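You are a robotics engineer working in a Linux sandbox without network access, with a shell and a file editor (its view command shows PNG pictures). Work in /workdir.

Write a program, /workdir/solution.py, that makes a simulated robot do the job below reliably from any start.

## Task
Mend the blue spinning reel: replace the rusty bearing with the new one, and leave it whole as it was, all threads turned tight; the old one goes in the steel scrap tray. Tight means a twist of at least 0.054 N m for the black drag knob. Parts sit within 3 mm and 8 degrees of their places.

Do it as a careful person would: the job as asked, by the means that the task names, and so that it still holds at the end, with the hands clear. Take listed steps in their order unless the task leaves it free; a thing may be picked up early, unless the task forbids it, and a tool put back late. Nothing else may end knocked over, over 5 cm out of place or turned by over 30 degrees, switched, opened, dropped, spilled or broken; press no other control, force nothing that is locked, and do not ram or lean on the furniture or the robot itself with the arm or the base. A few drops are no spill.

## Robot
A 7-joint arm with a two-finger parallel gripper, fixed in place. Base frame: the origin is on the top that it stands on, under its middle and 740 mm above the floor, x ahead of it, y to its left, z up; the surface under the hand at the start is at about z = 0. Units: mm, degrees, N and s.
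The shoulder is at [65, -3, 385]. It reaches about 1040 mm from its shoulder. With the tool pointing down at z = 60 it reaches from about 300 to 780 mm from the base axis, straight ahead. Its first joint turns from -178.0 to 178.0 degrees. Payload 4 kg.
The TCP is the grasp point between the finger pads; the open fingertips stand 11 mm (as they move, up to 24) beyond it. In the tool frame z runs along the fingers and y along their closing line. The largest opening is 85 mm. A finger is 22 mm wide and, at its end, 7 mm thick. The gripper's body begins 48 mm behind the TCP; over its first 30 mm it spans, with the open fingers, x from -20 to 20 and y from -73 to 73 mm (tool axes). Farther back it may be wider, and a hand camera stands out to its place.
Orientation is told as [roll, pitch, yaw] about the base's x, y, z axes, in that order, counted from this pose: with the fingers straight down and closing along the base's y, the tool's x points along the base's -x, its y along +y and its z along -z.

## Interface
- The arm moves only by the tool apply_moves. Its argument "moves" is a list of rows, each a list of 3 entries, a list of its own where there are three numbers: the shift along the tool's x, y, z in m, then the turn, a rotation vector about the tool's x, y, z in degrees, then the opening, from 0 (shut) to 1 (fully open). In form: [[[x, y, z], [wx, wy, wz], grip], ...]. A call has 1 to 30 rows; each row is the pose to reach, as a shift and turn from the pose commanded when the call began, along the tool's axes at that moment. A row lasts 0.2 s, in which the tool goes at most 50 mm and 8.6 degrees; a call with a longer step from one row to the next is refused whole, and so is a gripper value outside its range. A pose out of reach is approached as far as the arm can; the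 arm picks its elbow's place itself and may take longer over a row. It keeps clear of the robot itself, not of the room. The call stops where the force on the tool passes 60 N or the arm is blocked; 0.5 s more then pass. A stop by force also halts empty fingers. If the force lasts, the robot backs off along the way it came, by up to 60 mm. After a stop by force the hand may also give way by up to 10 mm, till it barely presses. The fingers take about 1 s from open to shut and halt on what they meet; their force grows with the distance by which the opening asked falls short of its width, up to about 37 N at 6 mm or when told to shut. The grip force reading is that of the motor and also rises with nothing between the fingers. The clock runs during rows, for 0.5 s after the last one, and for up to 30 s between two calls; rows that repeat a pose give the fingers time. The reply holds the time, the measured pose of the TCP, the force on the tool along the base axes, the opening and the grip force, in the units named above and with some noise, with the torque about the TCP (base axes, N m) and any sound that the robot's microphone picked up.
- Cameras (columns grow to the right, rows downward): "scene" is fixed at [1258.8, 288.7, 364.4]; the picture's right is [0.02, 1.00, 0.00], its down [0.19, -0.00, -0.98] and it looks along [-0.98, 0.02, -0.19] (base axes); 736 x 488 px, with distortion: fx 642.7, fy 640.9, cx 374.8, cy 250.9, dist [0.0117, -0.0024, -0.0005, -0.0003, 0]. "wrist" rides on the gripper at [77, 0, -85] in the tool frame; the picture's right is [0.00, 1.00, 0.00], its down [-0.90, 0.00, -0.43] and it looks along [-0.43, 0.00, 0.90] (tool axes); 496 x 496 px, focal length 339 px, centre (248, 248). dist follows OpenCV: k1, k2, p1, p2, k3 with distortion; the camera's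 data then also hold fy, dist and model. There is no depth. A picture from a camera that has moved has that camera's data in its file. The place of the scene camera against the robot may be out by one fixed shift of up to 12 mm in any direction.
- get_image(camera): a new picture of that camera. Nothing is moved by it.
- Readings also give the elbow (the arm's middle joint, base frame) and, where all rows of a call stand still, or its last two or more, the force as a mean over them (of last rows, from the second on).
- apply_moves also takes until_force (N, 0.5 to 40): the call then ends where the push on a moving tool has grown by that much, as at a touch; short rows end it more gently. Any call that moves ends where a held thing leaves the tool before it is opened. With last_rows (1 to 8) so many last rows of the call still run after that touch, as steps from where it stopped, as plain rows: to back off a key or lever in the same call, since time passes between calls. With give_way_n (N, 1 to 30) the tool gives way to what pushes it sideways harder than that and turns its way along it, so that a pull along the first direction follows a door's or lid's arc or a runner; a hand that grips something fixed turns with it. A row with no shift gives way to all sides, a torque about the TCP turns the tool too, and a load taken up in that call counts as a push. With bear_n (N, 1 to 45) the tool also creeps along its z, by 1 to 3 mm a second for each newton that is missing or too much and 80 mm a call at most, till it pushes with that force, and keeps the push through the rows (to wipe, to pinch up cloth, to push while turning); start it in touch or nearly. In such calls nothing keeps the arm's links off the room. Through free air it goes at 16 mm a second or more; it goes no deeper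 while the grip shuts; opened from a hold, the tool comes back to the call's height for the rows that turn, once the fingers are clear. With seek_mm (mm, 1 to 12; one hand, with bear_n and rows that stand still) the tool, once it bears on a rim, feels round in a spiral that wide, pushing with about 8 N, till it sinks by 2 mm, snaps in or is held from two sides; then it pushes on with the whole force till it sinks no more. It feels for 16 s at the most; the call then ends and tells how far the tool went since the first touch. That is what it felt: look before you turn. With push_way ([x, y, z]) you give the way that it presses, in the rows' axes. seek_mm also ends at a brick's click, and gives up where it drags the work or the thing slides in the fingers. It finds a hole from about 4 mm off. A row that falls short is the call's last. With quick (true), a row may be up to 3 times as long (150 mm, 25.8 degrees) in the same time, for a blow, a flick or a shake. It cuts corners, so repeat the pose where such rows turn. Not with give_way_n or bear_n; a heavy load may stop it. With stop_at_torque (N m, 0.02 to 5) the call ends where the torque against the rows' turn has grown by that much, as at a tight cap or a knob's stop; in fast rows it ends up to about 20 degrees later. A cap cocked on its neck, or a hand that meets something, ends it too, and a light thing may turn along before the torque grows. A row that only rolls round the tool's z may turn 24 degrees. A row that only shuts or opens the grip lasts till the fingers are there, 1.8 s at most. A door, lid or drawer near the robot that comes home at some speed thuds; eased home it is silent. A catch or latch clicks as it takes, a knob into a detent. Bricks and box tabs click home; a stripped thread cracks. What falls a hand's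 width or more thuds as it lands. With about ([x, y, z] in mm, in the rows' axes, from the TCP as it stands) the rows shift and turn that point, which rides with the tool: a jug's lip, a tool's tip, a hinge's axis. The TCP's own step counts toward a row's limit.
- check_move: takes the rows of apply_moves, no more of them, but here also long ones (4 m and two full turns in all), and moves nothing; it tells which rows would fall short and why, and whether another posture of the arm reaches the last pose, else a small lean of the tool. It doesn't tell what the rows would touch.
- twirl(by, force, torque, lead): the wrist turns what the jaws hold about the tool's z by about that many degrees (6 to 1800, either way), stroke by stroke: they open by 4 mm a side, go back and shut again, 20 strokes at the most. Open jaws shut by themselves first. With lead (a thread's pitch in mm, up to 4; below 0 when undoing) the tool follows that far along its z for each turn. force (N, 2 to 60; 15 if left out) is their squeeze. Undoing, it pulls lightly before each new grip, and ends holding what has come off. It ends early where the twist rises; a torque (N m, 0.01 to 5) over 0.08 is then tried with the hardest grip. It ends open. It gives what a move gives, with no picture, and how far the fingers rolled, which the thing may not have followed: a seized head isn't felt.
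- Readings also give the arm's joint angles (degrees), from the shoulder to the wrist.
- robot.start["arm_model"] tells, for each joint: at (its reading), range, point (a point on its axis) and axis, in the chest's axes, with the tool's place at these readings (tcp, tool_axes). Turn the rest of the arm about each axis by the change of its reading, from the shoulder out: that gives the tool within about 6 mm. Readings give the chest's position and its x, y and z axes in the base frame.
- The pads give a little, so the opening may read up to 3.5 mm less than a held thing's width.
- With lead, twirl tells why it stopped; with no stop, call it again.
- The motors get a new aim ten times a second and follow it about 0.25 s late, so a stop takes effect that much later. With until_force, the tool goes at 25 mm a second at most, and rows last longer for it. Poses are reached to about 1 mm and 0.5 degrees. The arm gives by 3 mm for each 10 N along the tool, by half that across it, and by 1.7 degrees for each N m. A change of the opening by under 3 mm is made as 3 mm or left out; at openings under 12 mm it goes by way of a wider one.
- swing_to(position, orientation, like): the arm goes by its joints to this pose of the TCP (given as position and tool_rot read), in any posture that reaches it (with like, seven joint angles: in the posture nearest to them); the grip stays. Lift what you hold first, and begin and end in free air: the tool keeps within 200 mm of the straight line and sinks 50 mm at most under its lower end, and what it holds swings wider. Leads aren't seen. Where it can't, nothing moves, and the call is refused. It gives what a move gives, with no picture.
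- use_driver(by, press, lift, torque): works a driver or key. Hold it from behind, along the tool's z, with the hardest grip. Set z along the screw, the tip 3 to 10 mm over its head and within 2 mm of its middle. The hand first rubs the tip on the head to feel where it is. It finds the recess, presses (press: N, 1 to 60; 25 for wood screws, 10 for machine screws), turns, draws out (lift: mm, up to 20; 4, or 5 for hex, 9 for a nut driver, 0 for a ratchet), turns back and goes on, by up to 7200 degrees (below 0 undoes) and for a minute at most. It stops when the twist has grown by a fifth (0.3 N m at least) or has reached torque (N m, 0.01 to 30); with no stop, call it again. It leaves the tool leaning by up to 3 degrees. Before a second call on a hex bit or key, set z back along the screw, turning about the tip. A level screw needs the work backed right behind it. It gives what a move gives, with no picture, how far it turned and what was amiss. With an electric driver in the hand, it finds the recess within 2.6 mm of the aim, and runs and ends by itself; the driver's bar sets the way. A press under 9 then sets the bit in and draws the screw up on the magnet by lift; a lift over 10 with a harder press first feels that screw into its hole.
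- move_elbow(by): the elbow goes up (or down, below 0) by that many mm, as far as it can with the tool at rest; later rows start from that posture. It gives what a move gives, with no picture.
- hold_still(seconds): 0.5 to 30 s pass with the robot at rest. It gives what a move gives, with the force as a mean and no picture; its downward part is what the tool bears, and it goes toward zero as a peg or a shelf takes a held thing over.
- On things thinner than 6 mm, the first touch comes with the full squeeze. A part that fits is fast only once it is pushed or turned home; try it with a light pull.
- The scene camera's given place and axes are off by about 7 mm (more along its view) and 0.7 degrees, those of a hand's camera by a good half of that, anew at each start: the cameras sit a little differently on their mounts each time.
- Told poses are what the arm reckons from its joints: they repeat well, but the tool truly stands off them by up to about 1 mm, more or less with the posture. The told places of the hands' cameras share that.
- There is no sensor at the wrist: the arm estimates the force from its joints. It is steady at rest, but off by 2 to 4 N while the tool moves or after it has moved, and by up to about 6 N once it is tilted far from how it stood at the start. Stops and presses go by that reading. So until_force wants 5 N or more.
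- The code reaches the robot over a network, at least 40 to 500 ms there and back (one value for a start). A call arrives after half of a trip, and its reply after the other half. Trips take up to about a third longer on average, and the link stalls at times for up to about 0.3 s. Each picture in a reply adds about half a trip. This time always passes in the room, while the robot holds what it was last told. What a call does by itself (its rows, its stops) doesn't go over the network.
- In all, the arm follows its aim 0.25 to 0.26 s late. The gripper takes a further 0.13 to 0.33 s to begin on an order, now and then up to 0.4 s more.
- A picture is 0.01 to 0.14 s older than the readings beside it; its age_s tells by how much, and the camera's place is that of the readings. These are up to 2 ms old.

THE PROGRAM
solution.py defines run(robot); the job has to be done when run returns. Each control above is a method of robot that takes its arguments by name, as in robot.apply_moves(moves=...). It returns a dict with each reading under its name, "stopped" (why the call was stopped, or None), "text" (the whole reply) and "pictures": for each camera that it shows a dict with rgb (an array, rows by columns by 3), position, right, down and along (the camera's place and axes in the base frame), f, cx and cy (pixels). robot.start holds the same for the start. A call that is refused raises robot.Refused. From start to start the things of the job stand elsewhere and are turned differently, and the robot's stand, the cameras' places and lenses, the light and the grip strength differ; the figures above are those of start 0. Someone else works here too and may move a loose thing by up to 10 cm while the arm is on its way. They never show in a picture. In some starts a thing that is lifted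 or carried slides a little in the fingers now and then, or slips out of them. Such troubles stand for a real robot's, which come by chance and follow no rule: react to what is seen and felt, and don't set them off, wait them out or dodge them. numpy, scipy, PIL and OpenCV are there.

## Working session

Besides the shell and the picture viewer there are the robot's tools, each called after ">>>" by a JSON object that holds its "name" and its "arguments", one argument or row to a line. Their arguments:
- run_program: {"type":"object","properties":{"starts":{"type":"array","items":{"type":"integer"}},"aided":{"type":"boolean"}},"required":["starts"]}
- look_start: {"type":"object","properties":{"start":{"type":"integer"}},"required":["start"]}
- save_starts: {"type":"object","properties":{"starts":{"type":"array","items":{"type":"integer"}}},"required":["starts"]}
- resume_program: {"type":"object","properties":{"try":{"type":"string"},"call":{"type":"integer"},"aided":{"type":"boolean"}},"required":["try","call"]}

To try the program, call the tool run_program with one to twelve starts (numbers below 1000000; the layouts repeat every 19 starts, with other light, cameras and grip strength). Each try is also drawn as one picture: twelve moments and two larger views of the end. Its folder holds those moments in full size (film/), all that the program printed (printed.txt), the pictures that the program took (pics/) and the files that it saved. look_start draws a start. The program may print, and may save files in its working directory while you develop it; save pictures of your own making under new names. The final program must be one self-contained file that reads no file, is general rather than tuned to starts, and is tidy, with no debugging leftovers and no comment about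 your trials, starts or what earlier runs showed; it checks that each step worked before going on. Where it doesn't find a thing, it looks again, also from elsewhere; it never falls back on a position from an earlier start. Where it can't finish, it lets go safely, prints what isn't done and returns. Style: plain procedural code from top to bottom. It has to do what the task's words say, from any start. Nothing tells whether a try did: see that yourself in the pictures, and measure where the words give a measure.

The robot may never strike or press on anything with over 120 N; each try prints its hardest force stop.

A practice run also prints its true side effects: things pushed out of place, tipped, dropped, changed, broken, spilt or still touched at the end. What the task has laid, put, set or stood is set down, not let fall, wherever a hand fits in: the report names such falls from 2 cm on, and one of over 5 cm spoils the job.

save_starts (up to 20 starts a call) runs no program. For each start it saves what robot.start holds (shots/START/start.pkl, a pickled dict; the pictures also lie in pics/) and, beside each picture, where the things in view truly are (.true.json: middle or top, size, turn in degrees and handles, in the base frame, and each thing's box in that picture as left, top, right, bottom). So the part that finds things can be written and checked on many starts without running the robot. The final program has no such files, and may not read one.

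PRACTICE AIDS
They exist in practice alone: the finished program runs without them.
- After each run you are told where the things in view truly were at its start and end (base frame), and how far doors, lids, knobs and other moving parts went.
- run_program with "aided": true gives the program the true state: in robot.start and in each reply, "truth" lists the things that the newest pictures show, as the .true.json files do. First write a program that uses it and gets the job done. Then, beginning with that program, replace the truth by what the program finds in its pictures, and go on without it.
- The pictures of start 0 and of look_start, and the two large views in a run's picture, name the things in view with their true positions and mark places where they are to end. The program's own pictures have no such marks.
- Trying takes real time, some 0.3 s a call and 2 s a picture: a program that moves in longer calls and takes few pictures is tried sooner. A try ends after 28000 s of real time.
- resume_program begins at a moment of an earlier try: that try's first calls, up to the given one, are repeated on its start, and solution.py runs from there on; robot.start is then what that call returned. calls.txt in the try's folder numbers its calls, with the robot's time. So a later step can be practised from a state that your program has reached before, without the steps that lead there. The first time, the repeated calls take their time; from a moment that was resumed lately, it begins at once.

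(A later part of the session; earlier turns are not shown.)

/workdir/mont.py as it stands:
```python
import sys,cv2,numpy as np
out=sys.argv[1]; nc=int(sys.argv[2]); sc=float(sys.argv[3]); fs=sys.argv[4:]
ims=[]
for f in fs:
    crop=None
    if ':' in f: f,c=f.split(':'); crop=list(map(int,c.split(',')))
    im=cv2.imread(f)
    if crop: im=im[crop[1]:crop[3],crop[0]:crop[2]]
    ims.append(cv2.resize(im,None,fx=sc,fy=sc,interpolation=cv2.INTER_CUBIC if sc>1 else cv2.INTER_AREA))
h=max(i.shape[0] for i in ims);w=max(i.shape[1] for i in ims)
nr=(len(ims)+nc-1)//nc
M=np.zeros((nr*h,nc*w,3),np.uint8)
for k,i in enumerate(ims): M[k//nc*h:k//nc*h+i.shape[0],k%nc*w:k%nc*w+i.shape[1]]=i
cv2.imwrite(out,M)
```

```bash
cd /workdir; d=$(ls -d runs/* | tail -1); grep -E "touch|still|grip|>>" $d/printed.txt | cut -c1-220; tail -3 $d/calls.txt
```

```text
touch t 10.0 p [380.4, 170.6, 38.3] [0.0, -0.2, -44.9] F [0.0, 0.0, -0.3] T [-0.14, -0.1, 0.02] w 0.0 gf 26.9 stop stopped in row 11: the force on the tool changed by as much as was asked; the commanded pose now lies on 
     >> stopped in row 11: the force on the tool changed by as much as was asked; the commanded pose now lies on the row's line, as far along as the tool got
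still t 11.1 p [380.4, 170.6, 38.3] [0.0, -0.2, -44.9] F [0.0, 0.0, -0.5] T [-0.14, -0.11, 0.02] w 0.0 gf 27.0 stop None []
     >> mean force: [0.08, 0.06, -0.48]
touch t 16.8 p [380.2, 170.2, 38.6] [0.0, -0.2, -44.9] F [-0.4, -1.6, 0.8] T [0.13, -0.27, -0.03] w 8.0 gf 0.1 stop stopped in row 10: the force on the tool changed by as much as was asked; the commanded pose now lies on
     >> stopped in row 10: the force on the tool changed by as much as was asked; the commanded pose now lies on the row's line, as far along as the tool got
still t 17.9 p [380.2, 170.2, 38.6] [0.0, -0.2, -44.9] F [-0.3, -1.4, 0.7] T [0.12, -0.26, -0.03] w 8.0 gf 0.5 stop None []
     >> mean force: [-0.3, -1.41, 0.82]
touch t 23.9 p [380.2, 169.7, 38.4] [0.0, -0.2, -44.9] F [0.0, -0.5, 0.9] T [0.01, -0.11, -0.16] w 20.8 gf 0.2 stop stopped in row 11: the force on the tool changed by as much as was asked; the commanded pose now lies on
     >> stopped in row 11: the force on the tool changed by as much as was asked; the commanded pose now lies on the row's line, as far along as the tool got
still t 25.0 p [380.2, 169.7, 38.4] [0.0, -0.2, -44.9] F [0.0, -0.5, 0.8] T [0.02, -0.11, -0.16] w 20.8 gf 0.0 stop None []
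     >> mean force: [-0.06, -0.49, 0.75]
touch t 31.0 p [380.9, 170.2, 37.1] [0.1, -0.2, -44.9] F [0.5, -1.4, -0.3] T [0.18, 0.09, -0.18] w 38.1 gf 0.0 stop stopped in row 12: the force on the tool changed by as much as was asked; the commanded pose now lies on
     >> stopped in row 12: the force on the tool changed by as much as was asked; the commanded pose now lies on the row's line, as far along as the tool got
still t 32.1 p [380.9, 170.2, 37.1] [0.1, -0.2, -44.9] F [0.5, -1.2, -0.6] T [0.17, 0.09, -0.18] w 38.1 gf 0.2 stop None []
     >> mean force: [0.51, -1.26, -0.51]
touch t 38.4 p [380.4, 169.6, 33.3] [0.0, -0.2, -44.9] F [0.5, -1.3, 1.2] T [0.23, -0.05, -0.05] w 60.0 gf 0.1 stop stopped in row 14: the force on the tool changed by as much as was asked; the commanded pose now lies on
     >> stopped in row 14: the force on the tool changed by as much as was asked; the commanded pose now lies on the row's line, as far along as the tool got
still t 39.5 p [380.4, 169.6, 33.3] [0.0, -0.2, -44.9] F [0.4, -1.3, 1.0] T [0.22, -0.05, -0.04] w 60.0 gf 0.1 stop None []
     >> mean force: [0.52, -1.33, 1.08]
touch t 49.5 p [407.1, 315.4, 209.2] [-0.3, 0.1, -134.6] F [0.2, -0.8, 0.8] T [0.11, 0.01, -0.09] w 0.0 gf 30.1 stop stopped in row 6: the force on the tool changed by as much as was asked; the commanded pose now lies on
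     >> stopped in row 6: the force on the tool changed by as much as was asked; the commanded pose now lies on the row's line, as far along as the tool got
still t 50.7 p [407.3, 315.5, 209.2] [-0.3, 0.2, -134.6] F [0.5, -0.8, 0.5] T [0.12, 0.0, -0.09] w 0.0 gf 29.9 stop None []
     >> mean force: [0.42, -0.72, 0.48]
touch t 57.1 p [406.2, 314.5, 200.1] [0.4, 0.2, -135.1] F [-0.4, -0.4, 0.6] T [-0.05, -0.01, -0.06] w 12.0 gf 0.1 stop stopped in row 14: the force on the tool changed by as much as was asked; the commanded pose now lies
     >> stopped in row 14: the force on the tool changed by as much as was asked; the commanded pose now lies on the row's line, as far along as the tool got
still t 58.3 p [406.4, 314.7, 200.1] [0.4, 0.2, -135.1] F [-0.3, -0.2, 0.2] T [-0.04, -0.02, -0.07] w 12.0 gf 0.3 stop None []
     >> mean force: [-0.23, -0.32, 0.31]
touch t 64.9 p [407.0, 314.3, 198.8] [0.0, -0.1, -135.1] F [-0.4, 0.3, 0.6] T [-0.15, -0.04, -0.06] w 24.0 gf 0.0 stop stopped in row 15: the force on the tool changed by as much as was asked; the commanded pose now lies
     >> stopped in row 15: the force on the tool changed by as much as was asked; the commanded pose now lies on the row's line, as far along as the tool got
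still t 66.0 p [407.0, 314.3, 198.8] [0.0, -0.1, -135.1] F [-0.4, 0.3, 0.3] T [-0.15, -0.05, -0.05] w 24.0 gf 0.0 stop None []
     >> mean force: [-0.43, 0.31, 0.41]
touch t 72.9 p [407.5, 315.1, 195.1] [-0.3, 0.2, -135.1] F [0.8, -0.7, 0.6] T [0.03, 0.09, -0.02] w 38.1 gf 0.4 stop stopped in row 16: the force on the tool changed by as much as was asked; the commanded pose now lies o
     >> stopped in row 16: the force on the tool changed by as much as was asked; the commanded pose now lies on the row's line, as far along as the tool got
still t 74.1 p [407.4, 315.2, 195.2] [-0.3, 0.3, -135.1] F [0.8, -0.5, 0.3] T [0.04, 0.08, -0.03] w 38.1 gf 0.0 stop None []
     >> mean force: [0.87, -0.62, 0.37]
touch t 81.4 p [407.5, 315.1, 193.4] [0.0, -0.1, -135.1] F [-0.5, 0.0, 0.9] T [0.1, -0.05, -0.09] w 46.1 gf 0.1 stop stopped in row 17: the force on the tool changed by as much as was asked; the commanded pose now lies o
     >> stopped in row 17: the force on the tool changed by as much as was asked; the commanded pose now lies on the row's line, as far along as the tool got
still t 82.5 p [407.5, 315.1, 193.5] [0.0, 0.0, -135.1] F [-0.6, 0.0, 0.5] T [0.1, -0.07, -0.1] w 46.1 gf 0.2 stop None []
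     >> mean force: [-0.44, 0.0, 0.56]
grip t 88.7 p [407.3, 315.2, 202.3] [0.1, 0.0, -135.1] F [1.9, -0.7, -1.1] T [-0.36, -0.03, -0.06] w 6.4 gf 36.9 stop None []
     >> mean force: [1.34, -0.01, -0.71]
grip_force: 36.9
59 88.7 s apply_moves
60 88.8 s get_image
61 89.1 s get_image
```

```bash
cd /workdir; cat > lib0.py <<'EOF'
import numpy as np, cv2, time, json, pickle
from scipy.spatial.transform import Rotation as Rot
R0 = np.diag([-1., 1., -1.])
S = {}
LOG = open('log.txt', 'w')
def log(*a): print(*a, file=LOG, flush=True)
def rotm(rpy): return Rot.from_euler('xyz', rpy, degrees=True).as_matrix() @ R0
def note(r, tag='', sync=False):
    S['r'] = r
    S['p'] = np.array(r['position'], float); S['R'] = rotm(r['tool_rot'])
    if sync or 'cp' not in S: S['cp'], S['cR'] = S['p'].copy(), S['R'].copy()
    log(tag, r['time'], 'p', r['position'], r['tool_rot'], 'F', r['contact_force'], 'T', r['torque'], 'w', r['width'], r['grip_force'], 'e', np.round(S['p']-S['cp'],1))
    std = ('time','position','tool_rot','contact_force','torque','width','grip_force','joint angles','elbow','chest','joints allow','mean force')
    ex = [l for l in r['text'].split('\n') if not l.startswith(std)]
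    if ex: log('     >>', ' | '.join(ex)[:400])
    return r
def go(robot, p=None, R=None, grip=None, step=40., astep=8., hold=0, tag='go', w=None, **kw):
    if grip is not None: S['g'] = grip
    p = S['cp'] if p is None else np.array(p, float)
    R = S['cR'] if R is None else R
    while True:
        d = S['cR'].T @ (p - S['cp'])
        w = Rot.from_matrix(S['cR'].T @ R).as_rotvec(degrees=True)
        n = max(1, int(np.ceil(max(np.linalg.norm(d) / step, np.linalg.norm(w) / astep))))
        m = min(n, 30 - hold)
        rows = [[list(d * (i + 1) / n / 1000), list(w * (i + 1) / n), S['g']] for i in range(m)]
        rows += [rows[-1]] * hold
        r = robot.apply_moves(moves=rows, **kw)
        S['cp'] = S['cp'] + S['cR'] @ d * m / n
        S['cR'] = S['cR'] @ Rot.from_rotvec(w * m / n, degrees=True).as_matrix()
        note(r, tag, sync=bool(r['stopped']) or 'bear_n' in kw)
        if m == n or r['stopped']: return r
def roll(robot, ang, dz=0., astep=20., tag='roll', **kw):
    n = max(1, int(np.ceil(abs(ang) / astep)))
    rows = [[[0, 0, dz * (i + 1) / n / 1000], [0, 0, ang * (i + 1) / n], S['g']] for i in range(n)]
    r = robot.apply_moves(moves=rows, **kw)
    S['cp'] = S['cp'] + S['cR'][:, 2] * dz
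    S['cR'] = S['cR'] @ Rot.from_rotvec([0, 0, ang], degrees=True).as_matrix()
    return note(r, tag, sync=bool(r['stopped']) or 'bear_n' in kw)
def grip(robot, g):
    S['g'] = g
    return note(robot.apply_moves(moves=[[[0, 0, 0], [0, 0, 0], g]]), 'grip')
def snap(robot, name, cam='wrist'):
    r = robot.get_image(camera=cam)
    pic = r['pictures'][cam]
    cv2.imwrite(name + '.png', pic['rgb'][..., ::-1])
    pickle.dump(dict(pic=pic, truth=r.get('truth'), p=S['p'], R=S['R'], w=S['r']['width']), open(name + '.pkl', 'wb'))
    for t in r.get('truth') or []:
        if not t['name'].startswith(('scrap', 'reel s', 'spinning', 'steel', 'blue')): log('        T', name, t['name'], t['centre'], t['size'], t['yaw'], t['tilt'], t['foot_top_z'])
    return r
CAM = np.array([77., 0, -85]); AL = np.array([-0.43, 0, 0.903]); AL /= np.linalg.norm(AL)
def view(target, yaw, pitch, dist):
    R = Rot.from_euler('z', yaw, degrees=True).as_matrix() @ Rot.from_euler('y', pitch, degrees=True).as_matrix() @ R0
    return np.array(target, float) - R @ AL * dist - R @ CAM, R
def down(yaw): return rotm([0, 0, yaw])
def touch(robot, dz, f=6, tag='touch'):
    return go(robot, S['cp'] + [0, 0, -dz], step=1.5, until_force=f, tag=tag)
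def still(robot): return note(robot.hold_still(seconds=0.5), 'still')
EOF
cat > body.py <<'EOF'
def run(robot):
    note(robot.start); S['g'] = 0.
    grip(robot, 0.25)
    go(robot, [407,315,201], down(-135))
    grip(robot, 0)
    for i in range(4):
        roll(robot, -10, astep=3)
    snap(robot, 'a0')
    roll(robot, -140, dz=-0.4)
    snap(robot, 'a1')
    for k in range(8):
        grip(robot, 0.25)
        go(robot, S['cp'] + [0,0,14])
        roll(robot, 360 if k==0 else 360)
        snap(robot, f'b{k}')
        go(robot, S['cp'] + [0,0,-14])
        grip(robot, 0)
        roll(robot, -360, dz=-1)
        still(robot)
        go(robot, S['cp'] + [0,0,2], tag='pull')
        r = still(robot)
        snap(robot, f'c{k}')
        if r['contact_force'][2] > -3: break
        go(robot, S['cp'] + [0,0,-2])
    go(robot, S['cp'] + [0,0,20], step=2, until_force=8)
    snap(robot, 'd')
EOF
cat lib0.py body.py > solution.py
```

```text
(no output)
```

>>> {"name": "resume_program", "arguments": {
  "try": "runs/003_start0",
  "call": 59,
  "aided": true
}}

```text
start 0: the program ran to its end; ended at 204 s after 71 calls; force stops 0; side effects: drag knob is still touched; picture: runs/004_start0/film.png
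truly, at the start (base frame, mm): new bearing middle [489.0, 397.0, 18.0], turned 172.0 degrees; spool with green line middle [407.0, 315.0, 148.0], turned 45.0 degrees; black drag knob middle [407.0, 315.0, 177.0], turned 45.0 degrees; scrap top [573.0, 435.0, 18.0], turned -73.0 degrees; spinning reel leaflet middle [137.0, 423.0, 133.0], turned 40.0 degrees; blue spinning reel middle [368.0, 305.0, 94.0], turned 45.0 degrees; reel service board middle [410.0, 297.0, 7.0], turned 45.0 degrees
truly, at the end (base frame, mm): new bearing middle [489.0, 397.0, 18.0], turned 172.0 degrees; spool with green line middle [407.0, 314.0, 148.0], turned 45.0 degrees; black drag knob middle [406.0, 315.0, 205.0], turned -135.0 degrees; scrap top [573.0, 435.0, 18.0], turned -73.0 degrees; blue spinning reel middle [368.0, 305.0, 94.0], turned 45.0 degrees; reel service board middle [410.0, 297.0, 7.0], turned 45.0 degrees; steel scrap tray middle [573.0, 435.0, 24.0], turned -73.0 degrees; spinning reel leaflet middle [137.0, 423.0, 133.0], turned 40.0 degrees
```

```bash
cd /workdir; d=$(ls -d runs/* | tail -1); echo $d; grep -v -E "new bear" $d/log.txt | cut -c1-200
```

```text
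runs/004_start0
 88.7 p [407.2, 315.0, 202.3] [0.1, 0.0, -135.1] F [1.9, -0.7, -1.1] T [-0.36, -0.03, -0.06] w 6.4 36.6 e [0. 0. 0.]
grip 89.9 p [406.8, 315.1, 202.3] [0.1, 0.0, -135.1] F [-0.7, -0.5, 0.2] T [-0.06, -0.19, -0.13] w 20.8 0.1 e [-0.4  0.1  0. ]
go 90.8 p [406.7, 315.1, 200.9] [0.1, 0.0, -135.1] F [-0.6, -0.1, 0.3] T [-0.1, -0.17, -0.14] w 20.8 0.0 e [-0.3  0.1 -0.1]
grip 92.2 p [407.0, 314.8, 200.9] [0.2, 0.0, -135.1] F [0.6, -1.2, 0.8] T [-0.1, -0.09, -0.07] w 6.4 35.8 e [ 0.  -0.2 -0.1]
roll 93.7 p [407.0, 314.8, 200.9] [0.2, -0.1, -125.3] F [0.4, -1.2, -0.1] T [0.02, -0.05, -0.13] w 6.4 36.3 e [ 0.  -0.2 -0.1]
roll 95.1 p [407.0, 314.8, 201.0] [0.2, -0.1, -114.8] F [-0.8, -1.3, 1.0] T [0.07, -0.14, -0.1] w 6.4 36.1 e [ 0.  -0.2  0. ]
roll 96.5 p [407.0, 314.7, 201.0] [0.2, -0.1, -105.0] F [2.6, 0.1, -0.5] T [-0.05, -0.01, -0.12] w 6.4 36.1 e [ 0.  -0.3  0. ]
roll 98.0 p [407.0, 314.7, 201.0] [0.3, -0.1, -95.2] F [2.8, 0.0, -0.9] T [-0.12, -0.06, -0.21] w 6.4 35.9 e [ 0.  -0.3  0. ]
        T a0 spool with green line [407.0, 315.0, 148.0] [57.0, 55.0, 47.0] 45.0 0 [125.0, 172.0]
        T a0 black drag knob [407.0, 315.0, 177.0] [35.0, 35.0, 16.0] 85.0 0 [169.0, 185.0]
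roll 100.5 p [407.0, 314.9, 201.0] [-0.1, -0.2, 45.1] F [-0.8, -0.7, -0.3] T [0.09, -0.31, -0.23] w 6.4 36.3 e [ 0.  -0.1 -0.4]
        T a1 spool with green line [407.0, 315.0, 148.0] [57.0, 55.0, 47.0] 45.0 0 [125.0, 172.0]
        T a1 black drag knob [407.0, 315.0, 178.0] [35.0, 35.0, 16.0] -135.0 0 [170.0, 185.0]
grip 101.9 p [407.0, 315.0, 201.0] [-0.1, -0.2, 45.1] F [-0.2, -0.4, -0.5] T [0.03, -0.08, -0.24] w 20.8 0.1 e [ 0.   0.  -0.4]
go 102.8 p [406.6, 314.7, 215.5] [-0.1, -0.2, 45.1] F [0.6, -0.7, -1.0] T [0.02, 0.2, -0.18] w 20.8 0.0 e [-0.4 -0.3  0.1]
roll 108.3 p [406.0, 315.7, 215.3] [-0.3, -0.1, 44.8] F [-0.5, -0.1, -1.1] T [-0.13, 0.0, -0.05] w 20.8 0.1 e [-1.   0.7 -0.1]
        T b0 spool with green line [407.0, 315.0, 148.0] [57.0, 55.0, 47.0] 45.0 0 [125.0, 172.0]
        T b0 black drag knob [407.0, 315.0, 178.0] [35.0, 35.0, 16.0] -135.0 0 [170.0, 185.0]
go 109.3 p [406.5, 315.5, 200.9] [-0.3, 0.0, 45.1] F [1.4, 0.6, -0.4] T [-0.15, 0.29, -0.04] w 20.8 0.0 e [-0.5  0.5 -0.5]
grip 110.8 p [406.9, 315.1, 202.0] [-0.3, 0.0, 45.1] F [1.5, -0.6, -1.1] T [-0.12, 0.11, -0.04] w 6.4 35.8 e [-0.1  0.1  0.6]
roll 116.3 p [407.1, 314.8, 202.5] [-0.2, 0.0, 45.3] F [-0.1, -1.6, -0.9] T [0.04, -0.07, 0.04] w 6.4 36.2 e [ 0.1 -0.2  0.1]
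still 117.5 p [407.1, 314.8, 202.5] [-0.1, 0.0, 45.1] F [0.5, -1.1, -0.3] T [-0.01, 0.06, 0.03] w 6.4 35.9 e [ 0.1 -0.2  0.1]
pull 118.3 p [407.1, 314.8, 202.5] [-0.1, -0.1, 45.1] F [1.1, -0.1, -5.5] T [0.02, 0.04, 0.03] w 6.4 36.0 e [ 0.1 -0.2 -1.9]
still 119.4 p [407.1, 314.8, 202.5] [-0.1, -0.1, 45.1] F [0.9, -0.5, -6.4] T [0.01, 0.07, 0.03] w 6.4 35.4 e [ 0.1 -0.2 -1.9]
        T c0 spool with green line [406.0, 315.0, 148.0] [57.0, 55.0, 47.0] 45.0 0 [125.0, 172.0]
        T c0 black drag knob [406.0, 315.0, 179.0] [35.0, 35.0, 16.0] -135.0 0 [171.0, 186.0]
go 120.5 p [407.1, 314.8, 202.5] [-0.1, 0.0, 45.1] F [0.1, -1.4, -1.5] T [-0.02, 0.1, 0.03] w 6.4 36.0 e [ 0.1 -0.2  0.1]
grip 122.0 p [407.1, 314.8, 202.5] [-0.1, -0.1, 45.1] F [0.6, -0.8, -0.3] T [-0.01, 0.08, 0.04] w 20.8 0.1 e [ 0.1 -0.2  0.1]
go 122.8 p [406.4, 315.2, 216.5] [-0.1, -0.1, 45.2] F [0.0, 0.2, -1.7] T [-0.07, 0.03, -0.26] w 20.8 0.0 e [-0.6  0.2  0.1]
roll 128.5 p [406.1, 315.4, 216.5] [-0.1, 0.1, 45.1] F [0.3, -0.8, 0.1] T [0.14, 0.07, 0.0] w 20.8 0.1 e [-0.9  0.4  0.1]
        T b1 spool with green line [406.0, 315.0, 148.0] [57.0, 55.0, 47.0] 45.0 0 [125.0, 172.0]
        T b1 black drag knob [406.0, 315.0, 179.0] [35.0, 35.0, 16.0] -135.0 0 [171.0, 186.0]
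go 129.5 p [406.7, 315.4, 202.4] [-0.1, 0.1, 45.0] F [-0.2, -0.4, -0.4] T [-0.07, 0.03, -0.08] w 20.8 0.1 e [-0.3  0.4  0. ]
grip 131.0 p [406.9, 315.0, 202.3] [-0.2, 0.1, 45.0] F [0.4, -1.5, -0.8] T [-0.02, 0.01, -0.09] w 6.4 36.4 e [-0.1  0.  -0.1]
roll 136.5 p [406.9, 314.9, 202.9] [-0.2, 0.0, 45.4] F [-0.9, 0.0, -3.4] T [-0.06, -0.19, -0.03] w 6.4 36.6 e [-0.1 -0.1 -0.5]
still 137.6 p [406.9, 314.9, 202.9] [-0.1, 0.0, 45.2] F [-0.7, 0.1, -3.2] T [-0.06, -0.14, -0.03] w 6.4 36.6 e [-0.1 -0.1 -0.5]
pull 138.4 p [406.9, 314.9, 202.9] [-0.1, 0.0, 45.2] F [-0.5, 0.4, -5.9] T [-0.02, -0.15, -0.03] w 6.4 36.2 e [-0.1 -0.1 -2.5]
still 139.6 p [406.9, 314.9, 202.9] [-0.1, 0.0, 45.2] F [-0.1, 0.9, -8.9] T [-0.07, -0.05, -0.04] w 6.4 36.2 e [-0.1 -0.1 -2.5]
        T c1 spool with green line [406.0, 315.0, 148.0] [57.0, 55.0, 47.0] 45.0 0 [125.0, 172.0]
        T c1 black drag knob [406.0, 315.0, 180.0] [35.0, 35.0, 16.0] -135.0 0 [172.0, 187.0]
go 140.7 p [406.9, 314.9, 202.9] [-0.1, 0.0, 45.2] F [-0.9, -0.4, -4.2] T [-0.09, -0.03, -0.03] w 6.4 36.0 e [-0.1 -0.1 -0.5]
grip 141.9 p [406.2, 315.5, 203.8] [-0.1, 0.0, 45.2] F [0.4, -0.4, -0.5] T [0.05, 0.03, -0.13] w 20.8 0.1 e [-0.8  0.5  0.4]
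go 142.7 p [406.6, 315.1, 217.6] [-0.1, 0.0, 45.2] F [-0.9, -0.1, -1.0] T [0.01, -0.2, -0.09] w 20.8 0.0 e [-0.4  0.1  0.2]
roll 148.2 p [406.6, 316.0, 218.1] [-0.3, 0.1, 44.9] F [0.5, 0.5, 0.9] T [-0.03, -0.01, -0.08] w 20.8 0.1 e [-0.4  1.   0.7]
        T b2 spool with green line [406.0, 315.0, 148.0] [57.0, 55.0, 47.0] 45.0 0 [125.0, 172.0]
        T b2 black drag knob [406.0, 315.0, 180.0] [35.0, 35.0, 16.0] -135.0 0 [172.0, 187.0]
go 149.3 p [406.2, 315.1, 203.3] [0.0, 0.3, 45.1] F [-0.7, 0.3, -0.1] T [-0.05, -0.14, -0.12] w 20.8 0.1 e [-0.8  0.1 -0.1]
grip 150.8 p [406.7, 314.6, 203.2] [-0.1, 0.3, 45.1] F [0.3, -0.7, 0.2] T [-0.09, -0.15, -0.1] w 6.4 36.7 e [-0.3 -0.4 -0.2]
roll 156.3 p [406.7, 314.5, 203.6] [-0.2, 0.0, 45.3] F [-1.3, -1.7, -4.3] T [-0.25, -0.08, -0.03] w 6.7 35.8 e [-0.3 -0.5 -0.8]
still 157.4 p [406.7, 314.5, 203.6] [-0.1, 0.1, 45.2] F [-0.8, -2.0, -3.8] T [-0.26, 0.01, -0.04] w 6.7 36.4 e [-0.3 -0.5 -0.8]
pull 158.2 p [406.7, 314.5, 203.6] [-0.1, 0.1, 45.1] F [-0.4, -1.7, -6.3] T [-0.21, -0.02, -0.05] w 6.7 36.3 e [-0.3 -0.5 -2.8]
still 159.4 p [406.7, 314.6, 203.7] [-0.1, 0.1, 45.1] F [-0.1, -2.1, -8.7] T [-0.22, 0.05, -0.04] w 6.7 36.4 e [-0.3 -0.4 -2.7]
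        T c2 spool with green line [406.0, 315.0, 148.0] [57.0, 55.0, 47.0] 45.0 0 [125.0, 172.0]
        T c2 black drag knob [406.0, 315.0, 181.0] [35.0, 35.0, 16.0] -135.0 0 [173.0, 188.0]
go 160.4 p [406.7, 314.6, 203.6] [-0.1, 0.1, 45.1] F [-0.6, -3.0, -4.9] T [-0.26, 0.08, -0.05] w 6.7 35.9 e [-0.3 -0.4 -0.8]
grip 162.7 p [406.7, 314.6, 203.6] [-0.1, 0.1, 45.1] F [0.5, 0.1, -1.0] T [-0.18, 0.04, -0.09] w 20.8 0.0 e [-0.3 -0.4 -0.8]
go 163.6 p [406.9, 315.2, 218.5] [-0.1, 0.0, 45.1] F [-0.1, -0.4, -1.8] T [-0.03, -0.12, 0.02] w 20.8 0.0 e [-0.1  0.2  0.1]
roll 169.2 p [406.3, 315.2, 218.6] [-0.2, -0.1, 44.8] F [-0.2, 0.1, -1.8] T [-0.07, -0.06, -0.12] w 20.8 0.1 e [-0.7  0.2  0.2]
        T b3 spool with green line [406.0, 315.0, 148.0] [57.0, 55.0, 47.0] 45.0 0 [125.0, 172.0]
        T b3 black drag knob [406.0, 315.0, 181.0] [35.0, 35.0, 16.0] -135.0 0 [173.0, 188.0]
go 170.2 p [406.4, 315.4, 205.0] [-0.1, 0.0, 45.1] F [1.1, -0.1, -1.0] T [0.05, 0.18, -0.13] w 20.8 0.2 e [-0.6  0.4  0.6]
grip 171.7 p [406.7, 314.9, 204.5] [-0.2, -0.1, 45.1] F [1.0, -0.3, -1.1] T [-0.06, 0.15, -0.17] w 6.4 36.5 e [-0.3 -0.1  0.1]
roll 177.4 p [406.8, 315.0, 205.0] [-0.1, -0.1, 45.0] F [0.9, -1.4, -1.9] T [0.09, 0.21, -0.09] w 6.7 36.0 e [-0.2  0.  -0.4]
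still 178.6 p [406.8, 315.0, 205.0] [-0.1, -0.1, 45.0] F [1.1, -1.4, -1.2] T [0.13, 0.18, -0.08] w 6.7 36.8 e [-0.2  0.  -0.4]
pull 179.4 p [406.8, 315.0, 205.0] [-0.1, -0.1, 45.0] F [2.0, -0.2, -6.5] T [0.14, 0.19, -0.08] w 6.7 36.5 e [-0.2  0.  -2.4]
still 180.6 p [406.8, 315.0, 205.0] [-0.1, -0.1, 44.9] F [1.5, -0.6, -7.2] T [0.13, 0.17, -0.08] w 6.7 36.1 e [-0.2  0.  -2.4]
        T c3 spool with green line [406.0, 315.0, 148.0] [57.0, 55.0, 47.0] 45.0 0 [125.0, 172.0]
        T c3 black drag knob [406.0, 315.0, 182.0] [35.0, 35.0, 16.0] -135.0 0 [174.0, 189.0]
go 181.6 p [406.8, 315.0, 205.0] [-0.1, -0.1, 44.9] F [1.2, -1.2, -4.8] T [0.13, 0.18, -0.09] w 6.7 36.1 e [-0.2  0.  -0.4]
grip 183.1 p [406.9, 315.5, 205.4] [-0.1, -0.1, 44.9] F [1.1, -0.9, -1.3] T [0.08, 0.18, -0.12] w 20.8 0.0 e [-0.1  0.5  0. ]
go 183.9 p [406.5, 314.7, 219.8] [-0.2, -0.1, 44.9] F [0.1, -0.6, -0.6] T [0.04, 0.0, -0.15] w 20.8 0.1 e [-0.5 -0.3  0.4]
roll 189.6 p [406.4, 315.3, 219.4] [0.0, -0.1, 44.9] F [-0.2, -0.3, 0.0] T [0.0, -0.04, -0.12] w 20.8 0.0 e [-0.6  0.3  0. ]
        T b4 spool with green line [406.0, 315.0, 148.0] [57.0, 55.0, 47.0] 45.0 0 [125.0, 172.0]
        T b4 black drag knob [406.0, 315.0, 182.0] [35.0, 35.0, 16.0] -135.0 0 [174.0, 189.0]
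go 190.7 p [406.6, 315.1, 204.9] [0.1, 0.0, 45.0] F [0.3, -1.1, -1.1] T [0.17, -0.15, -0.06] w 20.8 0.1 e [-0.4  0.1 -0.5]
grip 192.1 p [406.6, 315.0, 204.8] [0.0, 0.0, 45.0] F [0.4, -1.3, -1.1] T [0.1, -0.18, -0.06] w 6.4 35.8 e [-0.4  0.  -0.6]
roll 197.6 p [406.6, 315.1, 206.5] [0.2, -0.1, 45.0] F [1.1, -2.1, 0.9] T [0.15, 0.14, -0.12] w 6.4 35.9 e [-0.4  0.1  0.1]
still 198.8 p [406.5, 315.3, 206.5] [0.2, -0.1, 44.9] F [1.0, -1.8, 0.7] T [0.12, 0.13, -0.12] w 6.4 36.3 e [-0.5  0.3  0.1]
pull 199.6 p [406.4, 315.0, 208.6] [0.2, -0.1, 44.8] F [0.5, -0.2, 0.0] T [-0.1, 0.05, -0.05] w 6.4 36.4 e [-0.6  0.   0.2]
still 200.7 p [406.5, 315.1, 208.4] [0.2, -0.1, 44.9] F [0.7, -0.2, 0.0] T [-0.09, 0.07, -0.05] w 6.4 36.0 e [-0.5  0.1  0. ]
        T c4 spool with green line [407.0, 314.0, 148.0] [57.0, 55.0, 47.0] 45.0 0 [125.0, 172.0]
        T c4 black drag knob [406.0, 315.0, 185.0] [35.0, 35.0, 16.0] -135.0 1 [177.0, 194.0]
go 203.6 p [406.7, 314.9, 228.5] [0.2, -0.1, 44.8] F [-0.1, -0.3, -1.1] T [0.06, 0.03, -0.13] w 6.4 36.8 e [-0.3 -0.1  0.1]
        T d spool with green line [407.0, 314.0, 148.0] [57.0, 55.0, 47.0] 45.0 0 [125.0, 172.0]
        T d black drag knob [406.0, 315.0, 205.0] [35.0, 35.0, 16.0] -135.0 1 [197.0, 213.0]
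```

```bash
cd /workdir; tail -2 runs/004_start0/calls.txt; cat >> lib0.py <<'EOF'
K = np.array([407., 315, 0]); U = np.array([1, 1, 0]) / 2**.5; V = np.array([-1, 1, 0]) / 2**.5
def P(u, v, z): return K + u * U + v * V + [0, 0, z]
def yawto(robot, dyaw):
    while abs(dyaw) > 1e-6:
        d = np.clip(dyaw, -360, 360); roll(robot, -d); dyaw -= d
EOF
cat > body.py <<'EOF'
def run(robot):
    note(robot.start); S['g'] = 0.
    go(robot, P(0,0,260), down(45))
    yawto(robot, -90)
    snap(robot, 'held_knob')
    yawto(robot, -90)
    go(robot, P(-100,-105,260), down(-135))
    yawto(robot, -90)
    go(robot, P(-100,-105,60), down(135))
    touch(robot, 25)
    grip(robot, 0.3)
    snap(robot, 'knob_down')
    go(robot, P(-100,-105,90))
    snap(robot, 'knob_down2')
    go(robot, P(-100,-105,260))
    go(robot, P(0,0,225), grip=1)
    snap(robot, 'spool_top')
    go(robot, P(0,0,180))
    snap(robot, 'spool_top2')
    grip(robot, 0)
    go(robot, P(0,0,240), step=3, until_force=10)
    snap(robot, 'held_spool')
    snap(robot, 'held_spool_s', 'scene')
    go(robot, P(0,0,260))
    go(robot, P(-20,-105,260))
    go(robot, P(-20,-105,85))
    touch(robot, 25)
    grip(robot, 1)
    snap(robot, 'spool_down')
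    go(robot, P(-20,-105,120))
    snap(robot, 'spool_down2')
    go(robot, P(-20,-105,260))
    go(robot, P(0,0,200))
    snap(robot, 'open0')
    yawto(robot, 90)
    snap(robot, 'open1')
    p, R = view(P(0,0,145), -135, -35, 150)
    go(robot, P(0,0,240), R)
    go(robot, p + [0,0,10], R)
    snap(robot, 'open2')
    snap(robot, 'open_s', 'scene')
    go(robot, P(0,0,240), down(-135))
EOF
cat lib0.py body.py > solution.py
```

```text
129 203.6 s apply_moves
130 203.8 s get_image
```

>>> {"name": "resume_program", "arguments": {
  "try": "runs/004_start0",
  "call": 132,
  "aided": true
}}

```text
refused: call: 1 to 130 in that try
```

>>> {"name": "resume_program", "arguments": {
  "try": "runs/004_start0",
  "call": 130,
  "aided": true
}}

```text
start 0: the program ran to its end; ended at 255 s after 39 calls; force stops 0; side effects: none; picture: runs/005_start0/film.png
truly, at the start (base frame, mm): new bearing middle [489.0, 397.0, 18.0], turned 172.0 degrees; spool with green line middle [407.0, 315.0, 148.0], turned 45.0 degrees; black drag knob middle [407.0, 315.0, 177.0], turned 45.0 degrees; scrap top [573.0, 435.0, 18.0], turned -73.0 degrees; spinning reel leaflet middle [137.0, 423.0, 133.0], turned 40.0 degrees; blue spinning reel middle [368.0, 305.0, 94.0], turned 45.0 degrees; reel service board middle [410.0, 297.0, 7.0], turned 45.0 degrees
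truly, at the end (base frame, mm): new bearing middle [489.0, 397.0, 18.0], turned 172.0 degrees; brass click gear middle [406.0, 315.0, 141.0], turned 45.0 degrees; spool with green line middle [466.0, 226.0, 38.0], turned 45.0 degrees; black drag knob middle [409.0, 170.0, 22.0], turned 35.0 degrees; rusty bearing middle [406.0, 315.0, 133.0], turned 45.0 degrees; scrap top [573.0, 435.0, 18.0], turned -73.0 degrees; blue spinning reel middle [368.0, 305.0, 94.0], turned 45.0 degrees; reel service board middle [410.0, 297.0, 7.0], turned 45.0 degrees; steel scrap tray middle [573.0, 435.0, 24.0], turned -73.0 degrees; spinning reel leaflet middle [137.0, 423.0, 133.0], turned 40.0 degrees
```

```bash
cd /workdir; d=$(ls -d runs/* | tail -1); echo $d; grep -v -E "new bear|^go|^roll" $d/log.txt | cut -c1-170;  python3 mont.py m.png 4 1 $d/{held_knob,knob_down2,spool_top,held_spool,spool_down2,open0,open1,open2}.png
```

```text
runs/005_start0
 203.8 p [406.9, 314.9, 228.4] [0.2, -0.2, 44.8] F [-0.1, -0.5, -1.2] T [0.08, 0.02, -0.14] w 6.4 36.0 e [0. 0. 0.]
     >> taken
        T held_knob spool with green line [407.0, 314.0, 148.0] [57.0, 55.0, 47.0] 45.0 0 [125.0, 172.0]
        T held_knob black drag knob [406.0, 315.0, 237.0] [35.0, 35.0, 16.0] 135.0 1 [229.0, 245.0]
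     >> heard: thud | stopped in row 3: the held thing left the tool; the commanded pose is now the measured one
touch 216.6 p [410.5, 170.2, 54.1] [0.0, 0.1, 135.1] F [0.4, 0.1, 0.6] T [-0.03, 0.07, -0.02] w 0.0 26.3 e [0. 0. 0.]
     >> stopped in row 6: the force on the tool changed by as much as was asked; the commanded pose now lies on the row's line, as far along as the tool got
grip 218.0 p [410.5, 170.2, 54.0] [0.0, 0.1, 135.1] F [0.2, 0.3, -0.3] T [-0.04, 0.03, -0.07] w 25.9 0.0 e [ 0.   0.  -0.1]
        T knob_down spool with green line [407.0, 314.0, 148.0] [57.0, 55.0, 47.0] 45.0 0 [125.0, 172.0]
        T knob_down black drag knob [409.0, 170.0, 22.0] [35.0, 35.0, 16.0] 35.0 0 [14.0, 30.0]
        T knob_down2 spool with green line [407.0, 314.0, 148.0] [57.0, 55.0, 47.0] 45.0 0 [125.0, 172.0]
        T knob_down2 black drag knob [409.0, 170.0, 22.0] [35.0, 35.0, 16.0] 35.0 0 [14.0, 30.0]
        T spool_top spool with green line [407.0, 314.0, 148.0] [57.0, 55.0, 47.0] 45.0 0 [125.0, 172.0]
        T spool_top black drag knob [409.0, 170.0, 22.0] [35.0, 35.0, 16.0] 35.0 0 [14.0, 30.0]
        T spool_top2 spool with green line [407.0, 314.0, 148.0] [57.0, 55.0, 47.0] 45.0 0 [125.0, 172.0]
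        T spool_top2 black drag knob [409.0, 170.0, 22.0] [35.0, 35.0, 16.0] 35.0 0 [14.0, 30.0]
grip 226.3 p [407.4, 314.4, 181.1] [-0.1, -0.1, 134.9] F [-0.7, -0.9, 2.0] T [0.04, -0.01, -0.12] w 56.3 36.5 e [ 0.4 -0.6  1.1]
        T held_spool spool with green line [407.0, 314.0, 208.0] [57.0, 55.0, 47.0] 45.0 0 [184.0, 232.0]
        T held_spool black drag knob [409.0, 170.0, 22.0] [35.0, 35.0, 16.0] 35.0 0 [14.0, 30.0]
        T held_spool rusty bearing [406.0, 315.0, 133.0] [20.0, 20.0, 9.0] 45.0 0 [128.0, 137.0]
        T held_spool_s brass click gear [406.0, 315.0, 141.0] [24.0, 24.0, 9.0] 45.0 0 [137.0, 146.0]
        T held_spool_s spool with green line [407.0, 314.0, 208.0] [57.0, 55.0, 47.0] 45.0 0 [184.0, 231.0]
        T held_spool_s black drag knob [409.0, 170.0, 22.0] [35.0, 35.0, 16.0] 35.0 0 [14.0, 30.0]
        T held_spool_s rusty bearing [406.0, 315.0, 133.0] [20.0, 20.0, 9.0] 45.0 0 [128.0, 137.0]
touch 238.8 p [466.8, 226.3, 70.0] [0.0, -0.1, 134.9] F [-0.2, 0.3, 0.1] T [-0.14, 0.0, -0.07] w 56.3 36.5 e [0. 0. 0.]
     >> stopped in row 14: the force on the tool changed by as much as was asked; the commanded pose now lies on the row's line, as far along as the tool got
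grip 240.3 p [466.8, 226.3, 70.0] [0.0, -0.1, 134.9] F [0.2, 0.6, -0.6] T [-0.09, -0.04, -0.07] w 85.1 0.1 e [0. 0. 0.]
        T spool_down brass click gear [406.0, 315.0, 141.0] [24.0, 24.0, 9.0] 45.0 0 [137.0, 146.0]
        T spool_down spool with green line [466.0, 226.0, 38.0] [57.0, 55.0, 47.0] 45.0 0 [14.0, 61.0]
        T spool_down black drag knob [409.0, 170.0, 22.0] [35.0, 35.0, 16.0] 35.0 0 [14.0, 30.0]
        T spool_down rusty bearing [406.0, 315.0, 133.0] [20.0, 20.0, 9.0] 45.0 0 [128.0, 137.0]
        T spool_down2 brass click gear [406.0, 315.0, 141.0] [24.0, 24.0, 9.0] 45.0 0 [137.0, 146.0]
        T spool_down2 spool with green line [466.0, 226.0, 38.0] [57.0, 55.0, 47.0] 45.0 0 [14.0, 61.0]
        T spool_down2 black drag knob [409.0, 170.0, 22.0] [35.0, 35.0, 16.0] 35.0 0 [14.0, 30.0]
        T spool_down2 rusty bearing [406.0, 315.0, 133.0] [20.0, 20.0, 9.0] 45.0 0 [128.0, 137.0]
        T open0 brass click gear [406.0, 315.0, 141.0] [24.0, 24.0, 9.0] 45.0 0 [137.0, 146.0]
        T open0 spool with green line [466.0, 226.0, 38.0] [57.0, 55.0, 47.0] 45.0 0 [14.0, 61.0]
        T open0 black drag knob [409.0, 170.0, 22.0] [35.0, 35.0, 16.0] 35.0 0 [14.0, 30.0]
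        T open0 rusty bearing [406.0, 315.0, 133.0] [20.0, 20.0, 9.0] 45.0 0 [128.0, 137.0]
        T open1 brass click gear [406.0, 315.0, 141.0] [24.0, 24.0, 9.0] 45.0 0 [137.0, 146.0]
        T open1 spool with green line [466.0, 226.0, 38.0] [57.0, 55.0, 47.0] 45.0 0 [14.0, 61.0]
        T open1 black drag knob [409.0, 170.0, 22.0] [35.0, 35.0, 16.0] 35.0 0 [14.0, 30.0]
        T open1 rusty bearing [406.0, 315.0, 133.0] [20.0, 20.0, 9.0] 45.0 0 [128.0, 137.0]
        T open2 brass click gear [406.0, 315.0, 141.0] [24.0, 24.0, 9.0] 45.0 0 [137.0, 146.0]
        T open2 spool with green line [466.0, 226.0, 38.0] [57.0, 55.0, 47.0] 45.0 0 [14.0, 61.0]
        T open2 black drag knob [409.0, 170.0, 22.0] [35.0, 35.0, 16.0] 35.0 0 [14.0, 30.0]
        T open2 rusty bearing [406.0, 315.0, 133.0] [20.0, 20.0, 9.0] 45.0 0 [128.0, 137.0]
        T open_s brass click gear [406.0, 315.0, 141.0] [24.0, 24.0, 9.0] 45.0 0 [137.0, 146.0]
        T open_s spool with green line [466.0, 226.0, 38.0] [57.0, 55.0, 47.0] 45.0 0 [14.0, 61.0]
        T open_s black drag knob [409.0, 170.0, 22.0] [35.0, 35.0, 16.0] 35.0 0 [14.0, 30.0]
        T open_s rusty bearing [406.0, 315.0, 133.0] [20.0, 20.0, 9.0] 45.0 0 [128.0, 137.0]
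```

View /workdir/m.png

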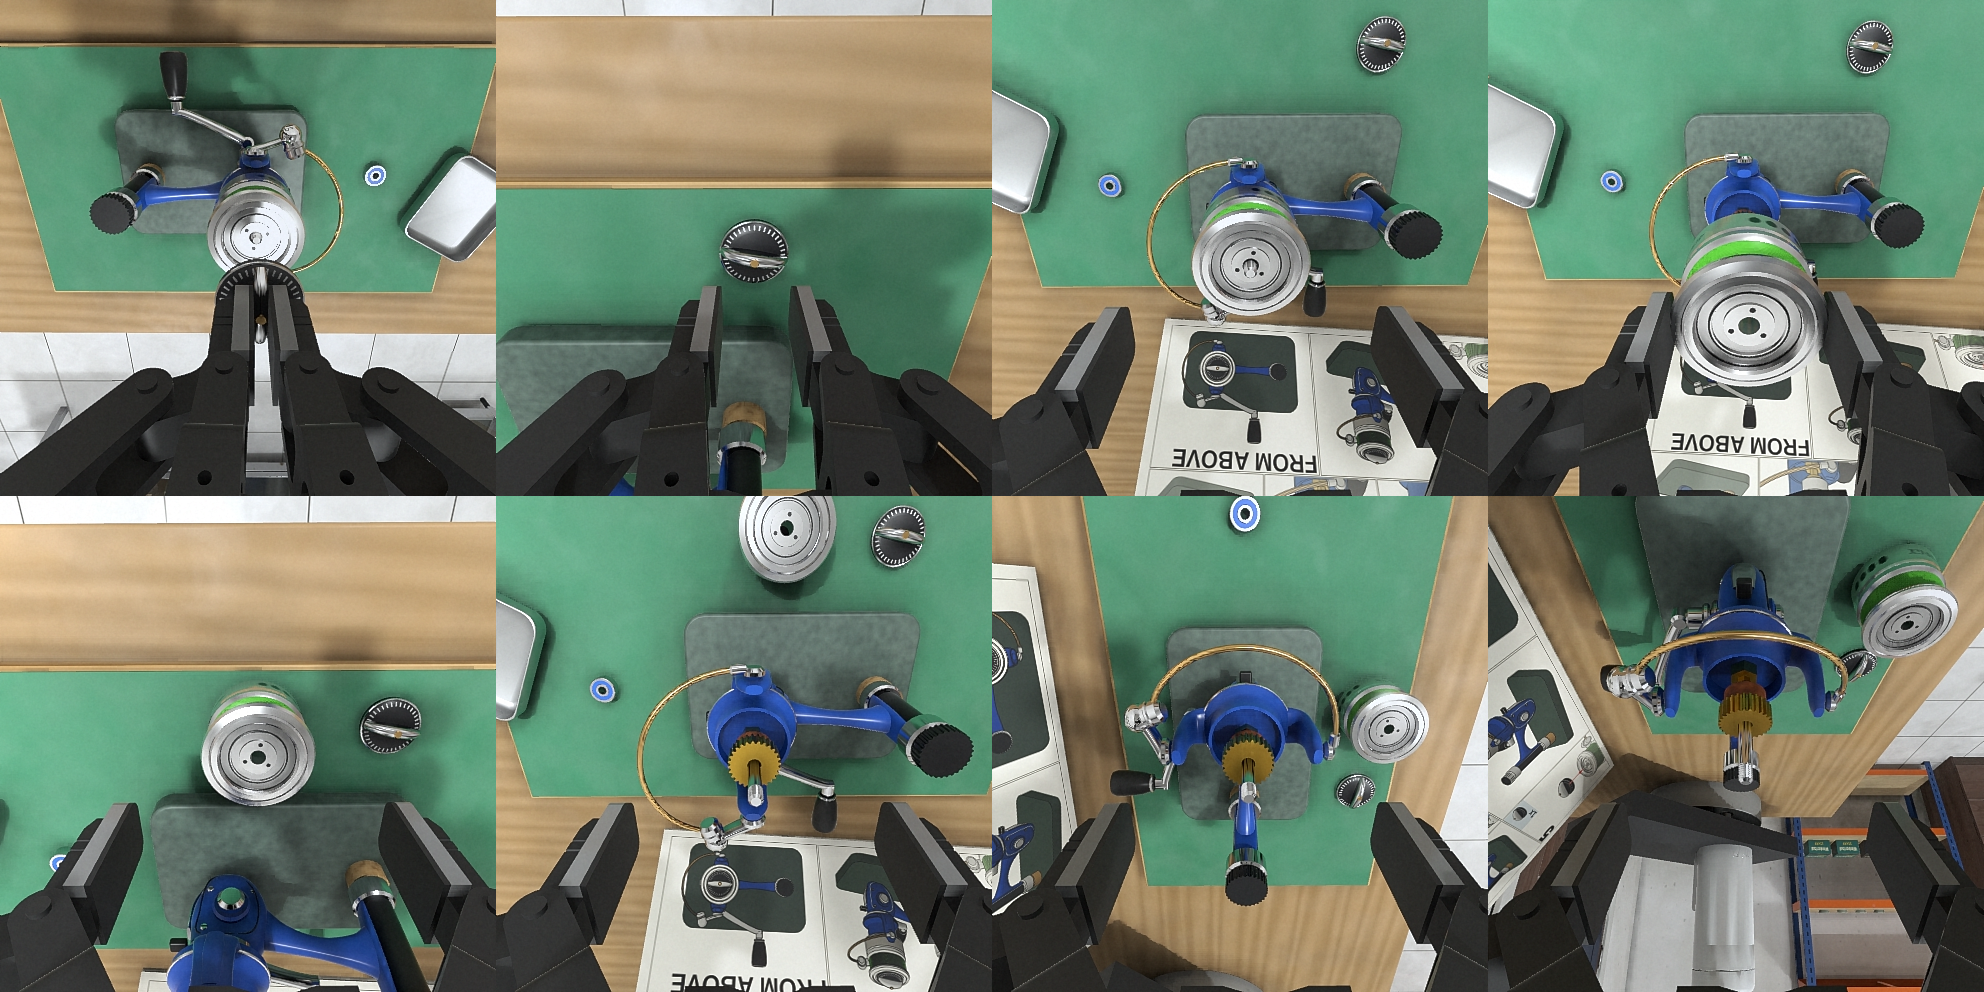

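```bash
cd /workdir; d=runs/005_start0; grep -v -E "  T " $d/log.txt | head -14 | cut -c1-170;  python3 mont.py m.png 3 3 $d/held_knob.png:170,190,350,370 $d/spool_top.png:170,180,350,360 $d/open2.png:160,130,340,310 $d/open0.png:170,180,350,360 $d/held_spool.png:170,220,350,400 $d/held_spool_s.png:300,160,480,340
```

```text
 203.8 p [406.9, 314.9, 228.4] [0.2, -0.2, 44.8] F [-0.1, -0.5, -1.2] T [0.08, 0.02, -0.14] w 6.4 36.0 e [0. 0. 0.]
     >> taken
go 204.7 p [406.7, 315.6, 260.2] [-0.2, 0.2, 45.3] F [-0.1, -0.2, -1.9] T [0.0, 0.01, -0.11] w 6.4 35.9 e [-0.3  0.6  0.2]
roll 206.5 p [406.9, 315.4, 260.2] [-0.1, -0.1, -44.8] F [-0.6, -1.7, -0.5] T [0.15, -0.11, -0.09] w 6.4 36.4 e [-0.1  0.4  0.2]
roll 209.3 p [406.9, 315.4, 260.3] [0.3, -0.2, -134.6] F [-0.4, -0.3, 0.2] T [0.04, -0.11, -0.08] w 6.4 36.2 e [-0.1  0.4  0.3]
go 211.5 p [411.1, 171.0, 261.0] [0.3, -0.2, -134.6] F [0.0, 0.0, -0.8] T [-0.08, -0.06, -0.16] w 6.4 35.9 e [0.6 1.  1. ]
roll 212.6 p [411.1, 171.9, 260.9] [0.4, 0.0, -176.0] F [-0.4, -0.6, -0.1] T [-0.06, -0.15, -0.03] w 0.0 29.9 e [0. 0. 0.]
     >> heard: thud | stopped in row 3: the held thing left the tool; the commanded pose is now the measured one
go 214.7 p [410.0, 169.4, 59.0] [0.1, 0.0, 134.9] F [-0.3, 0.2, -0.6] T [-0.06, -0.08, -0.12] w 0.0 30.0 e [-0.5 -0.6 -1. ]
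touch 216.6 p [410.5, 170.2, 54.1] [0.0, 0.1, 135.1] F [0.4, 0.1, 0.6] T [-0.03, 0.07, -0.02] w 0.0 26.3 e [0. 0. 0.]
     >> stopped in row 6: the force on the tool changed by as much as was asked; the commanded pose now lies on the row's line, as far along as the tool got
grip 218.0 p [410.5, 170.2, 54.0] [0.0, 0.1, 135.1] F [0.2, 0.3, -0.3] T [-0.04, 0.03, -0.07] w 25.9 0.0 e [ 0.   0.  -0.1]
go 219.1 p [410.8, 169.6, 90.2] [-0.2, 0.1, 135.1] F [-0.9, 0.5, 0.4] T [-0.1, -0.14, -0.07] w 25.9 0.0 e [ 0.3 -0.4  0.2]
go 221.1 p [410.7, 169.2, 259.7] [0.0, 0.1, 135.1] F [0.4, -0.3, -0.5] T [-0.04, -0.1, -0.15] w 25.9 0.1 e [ 0.2 -0.8 -0.3]
```

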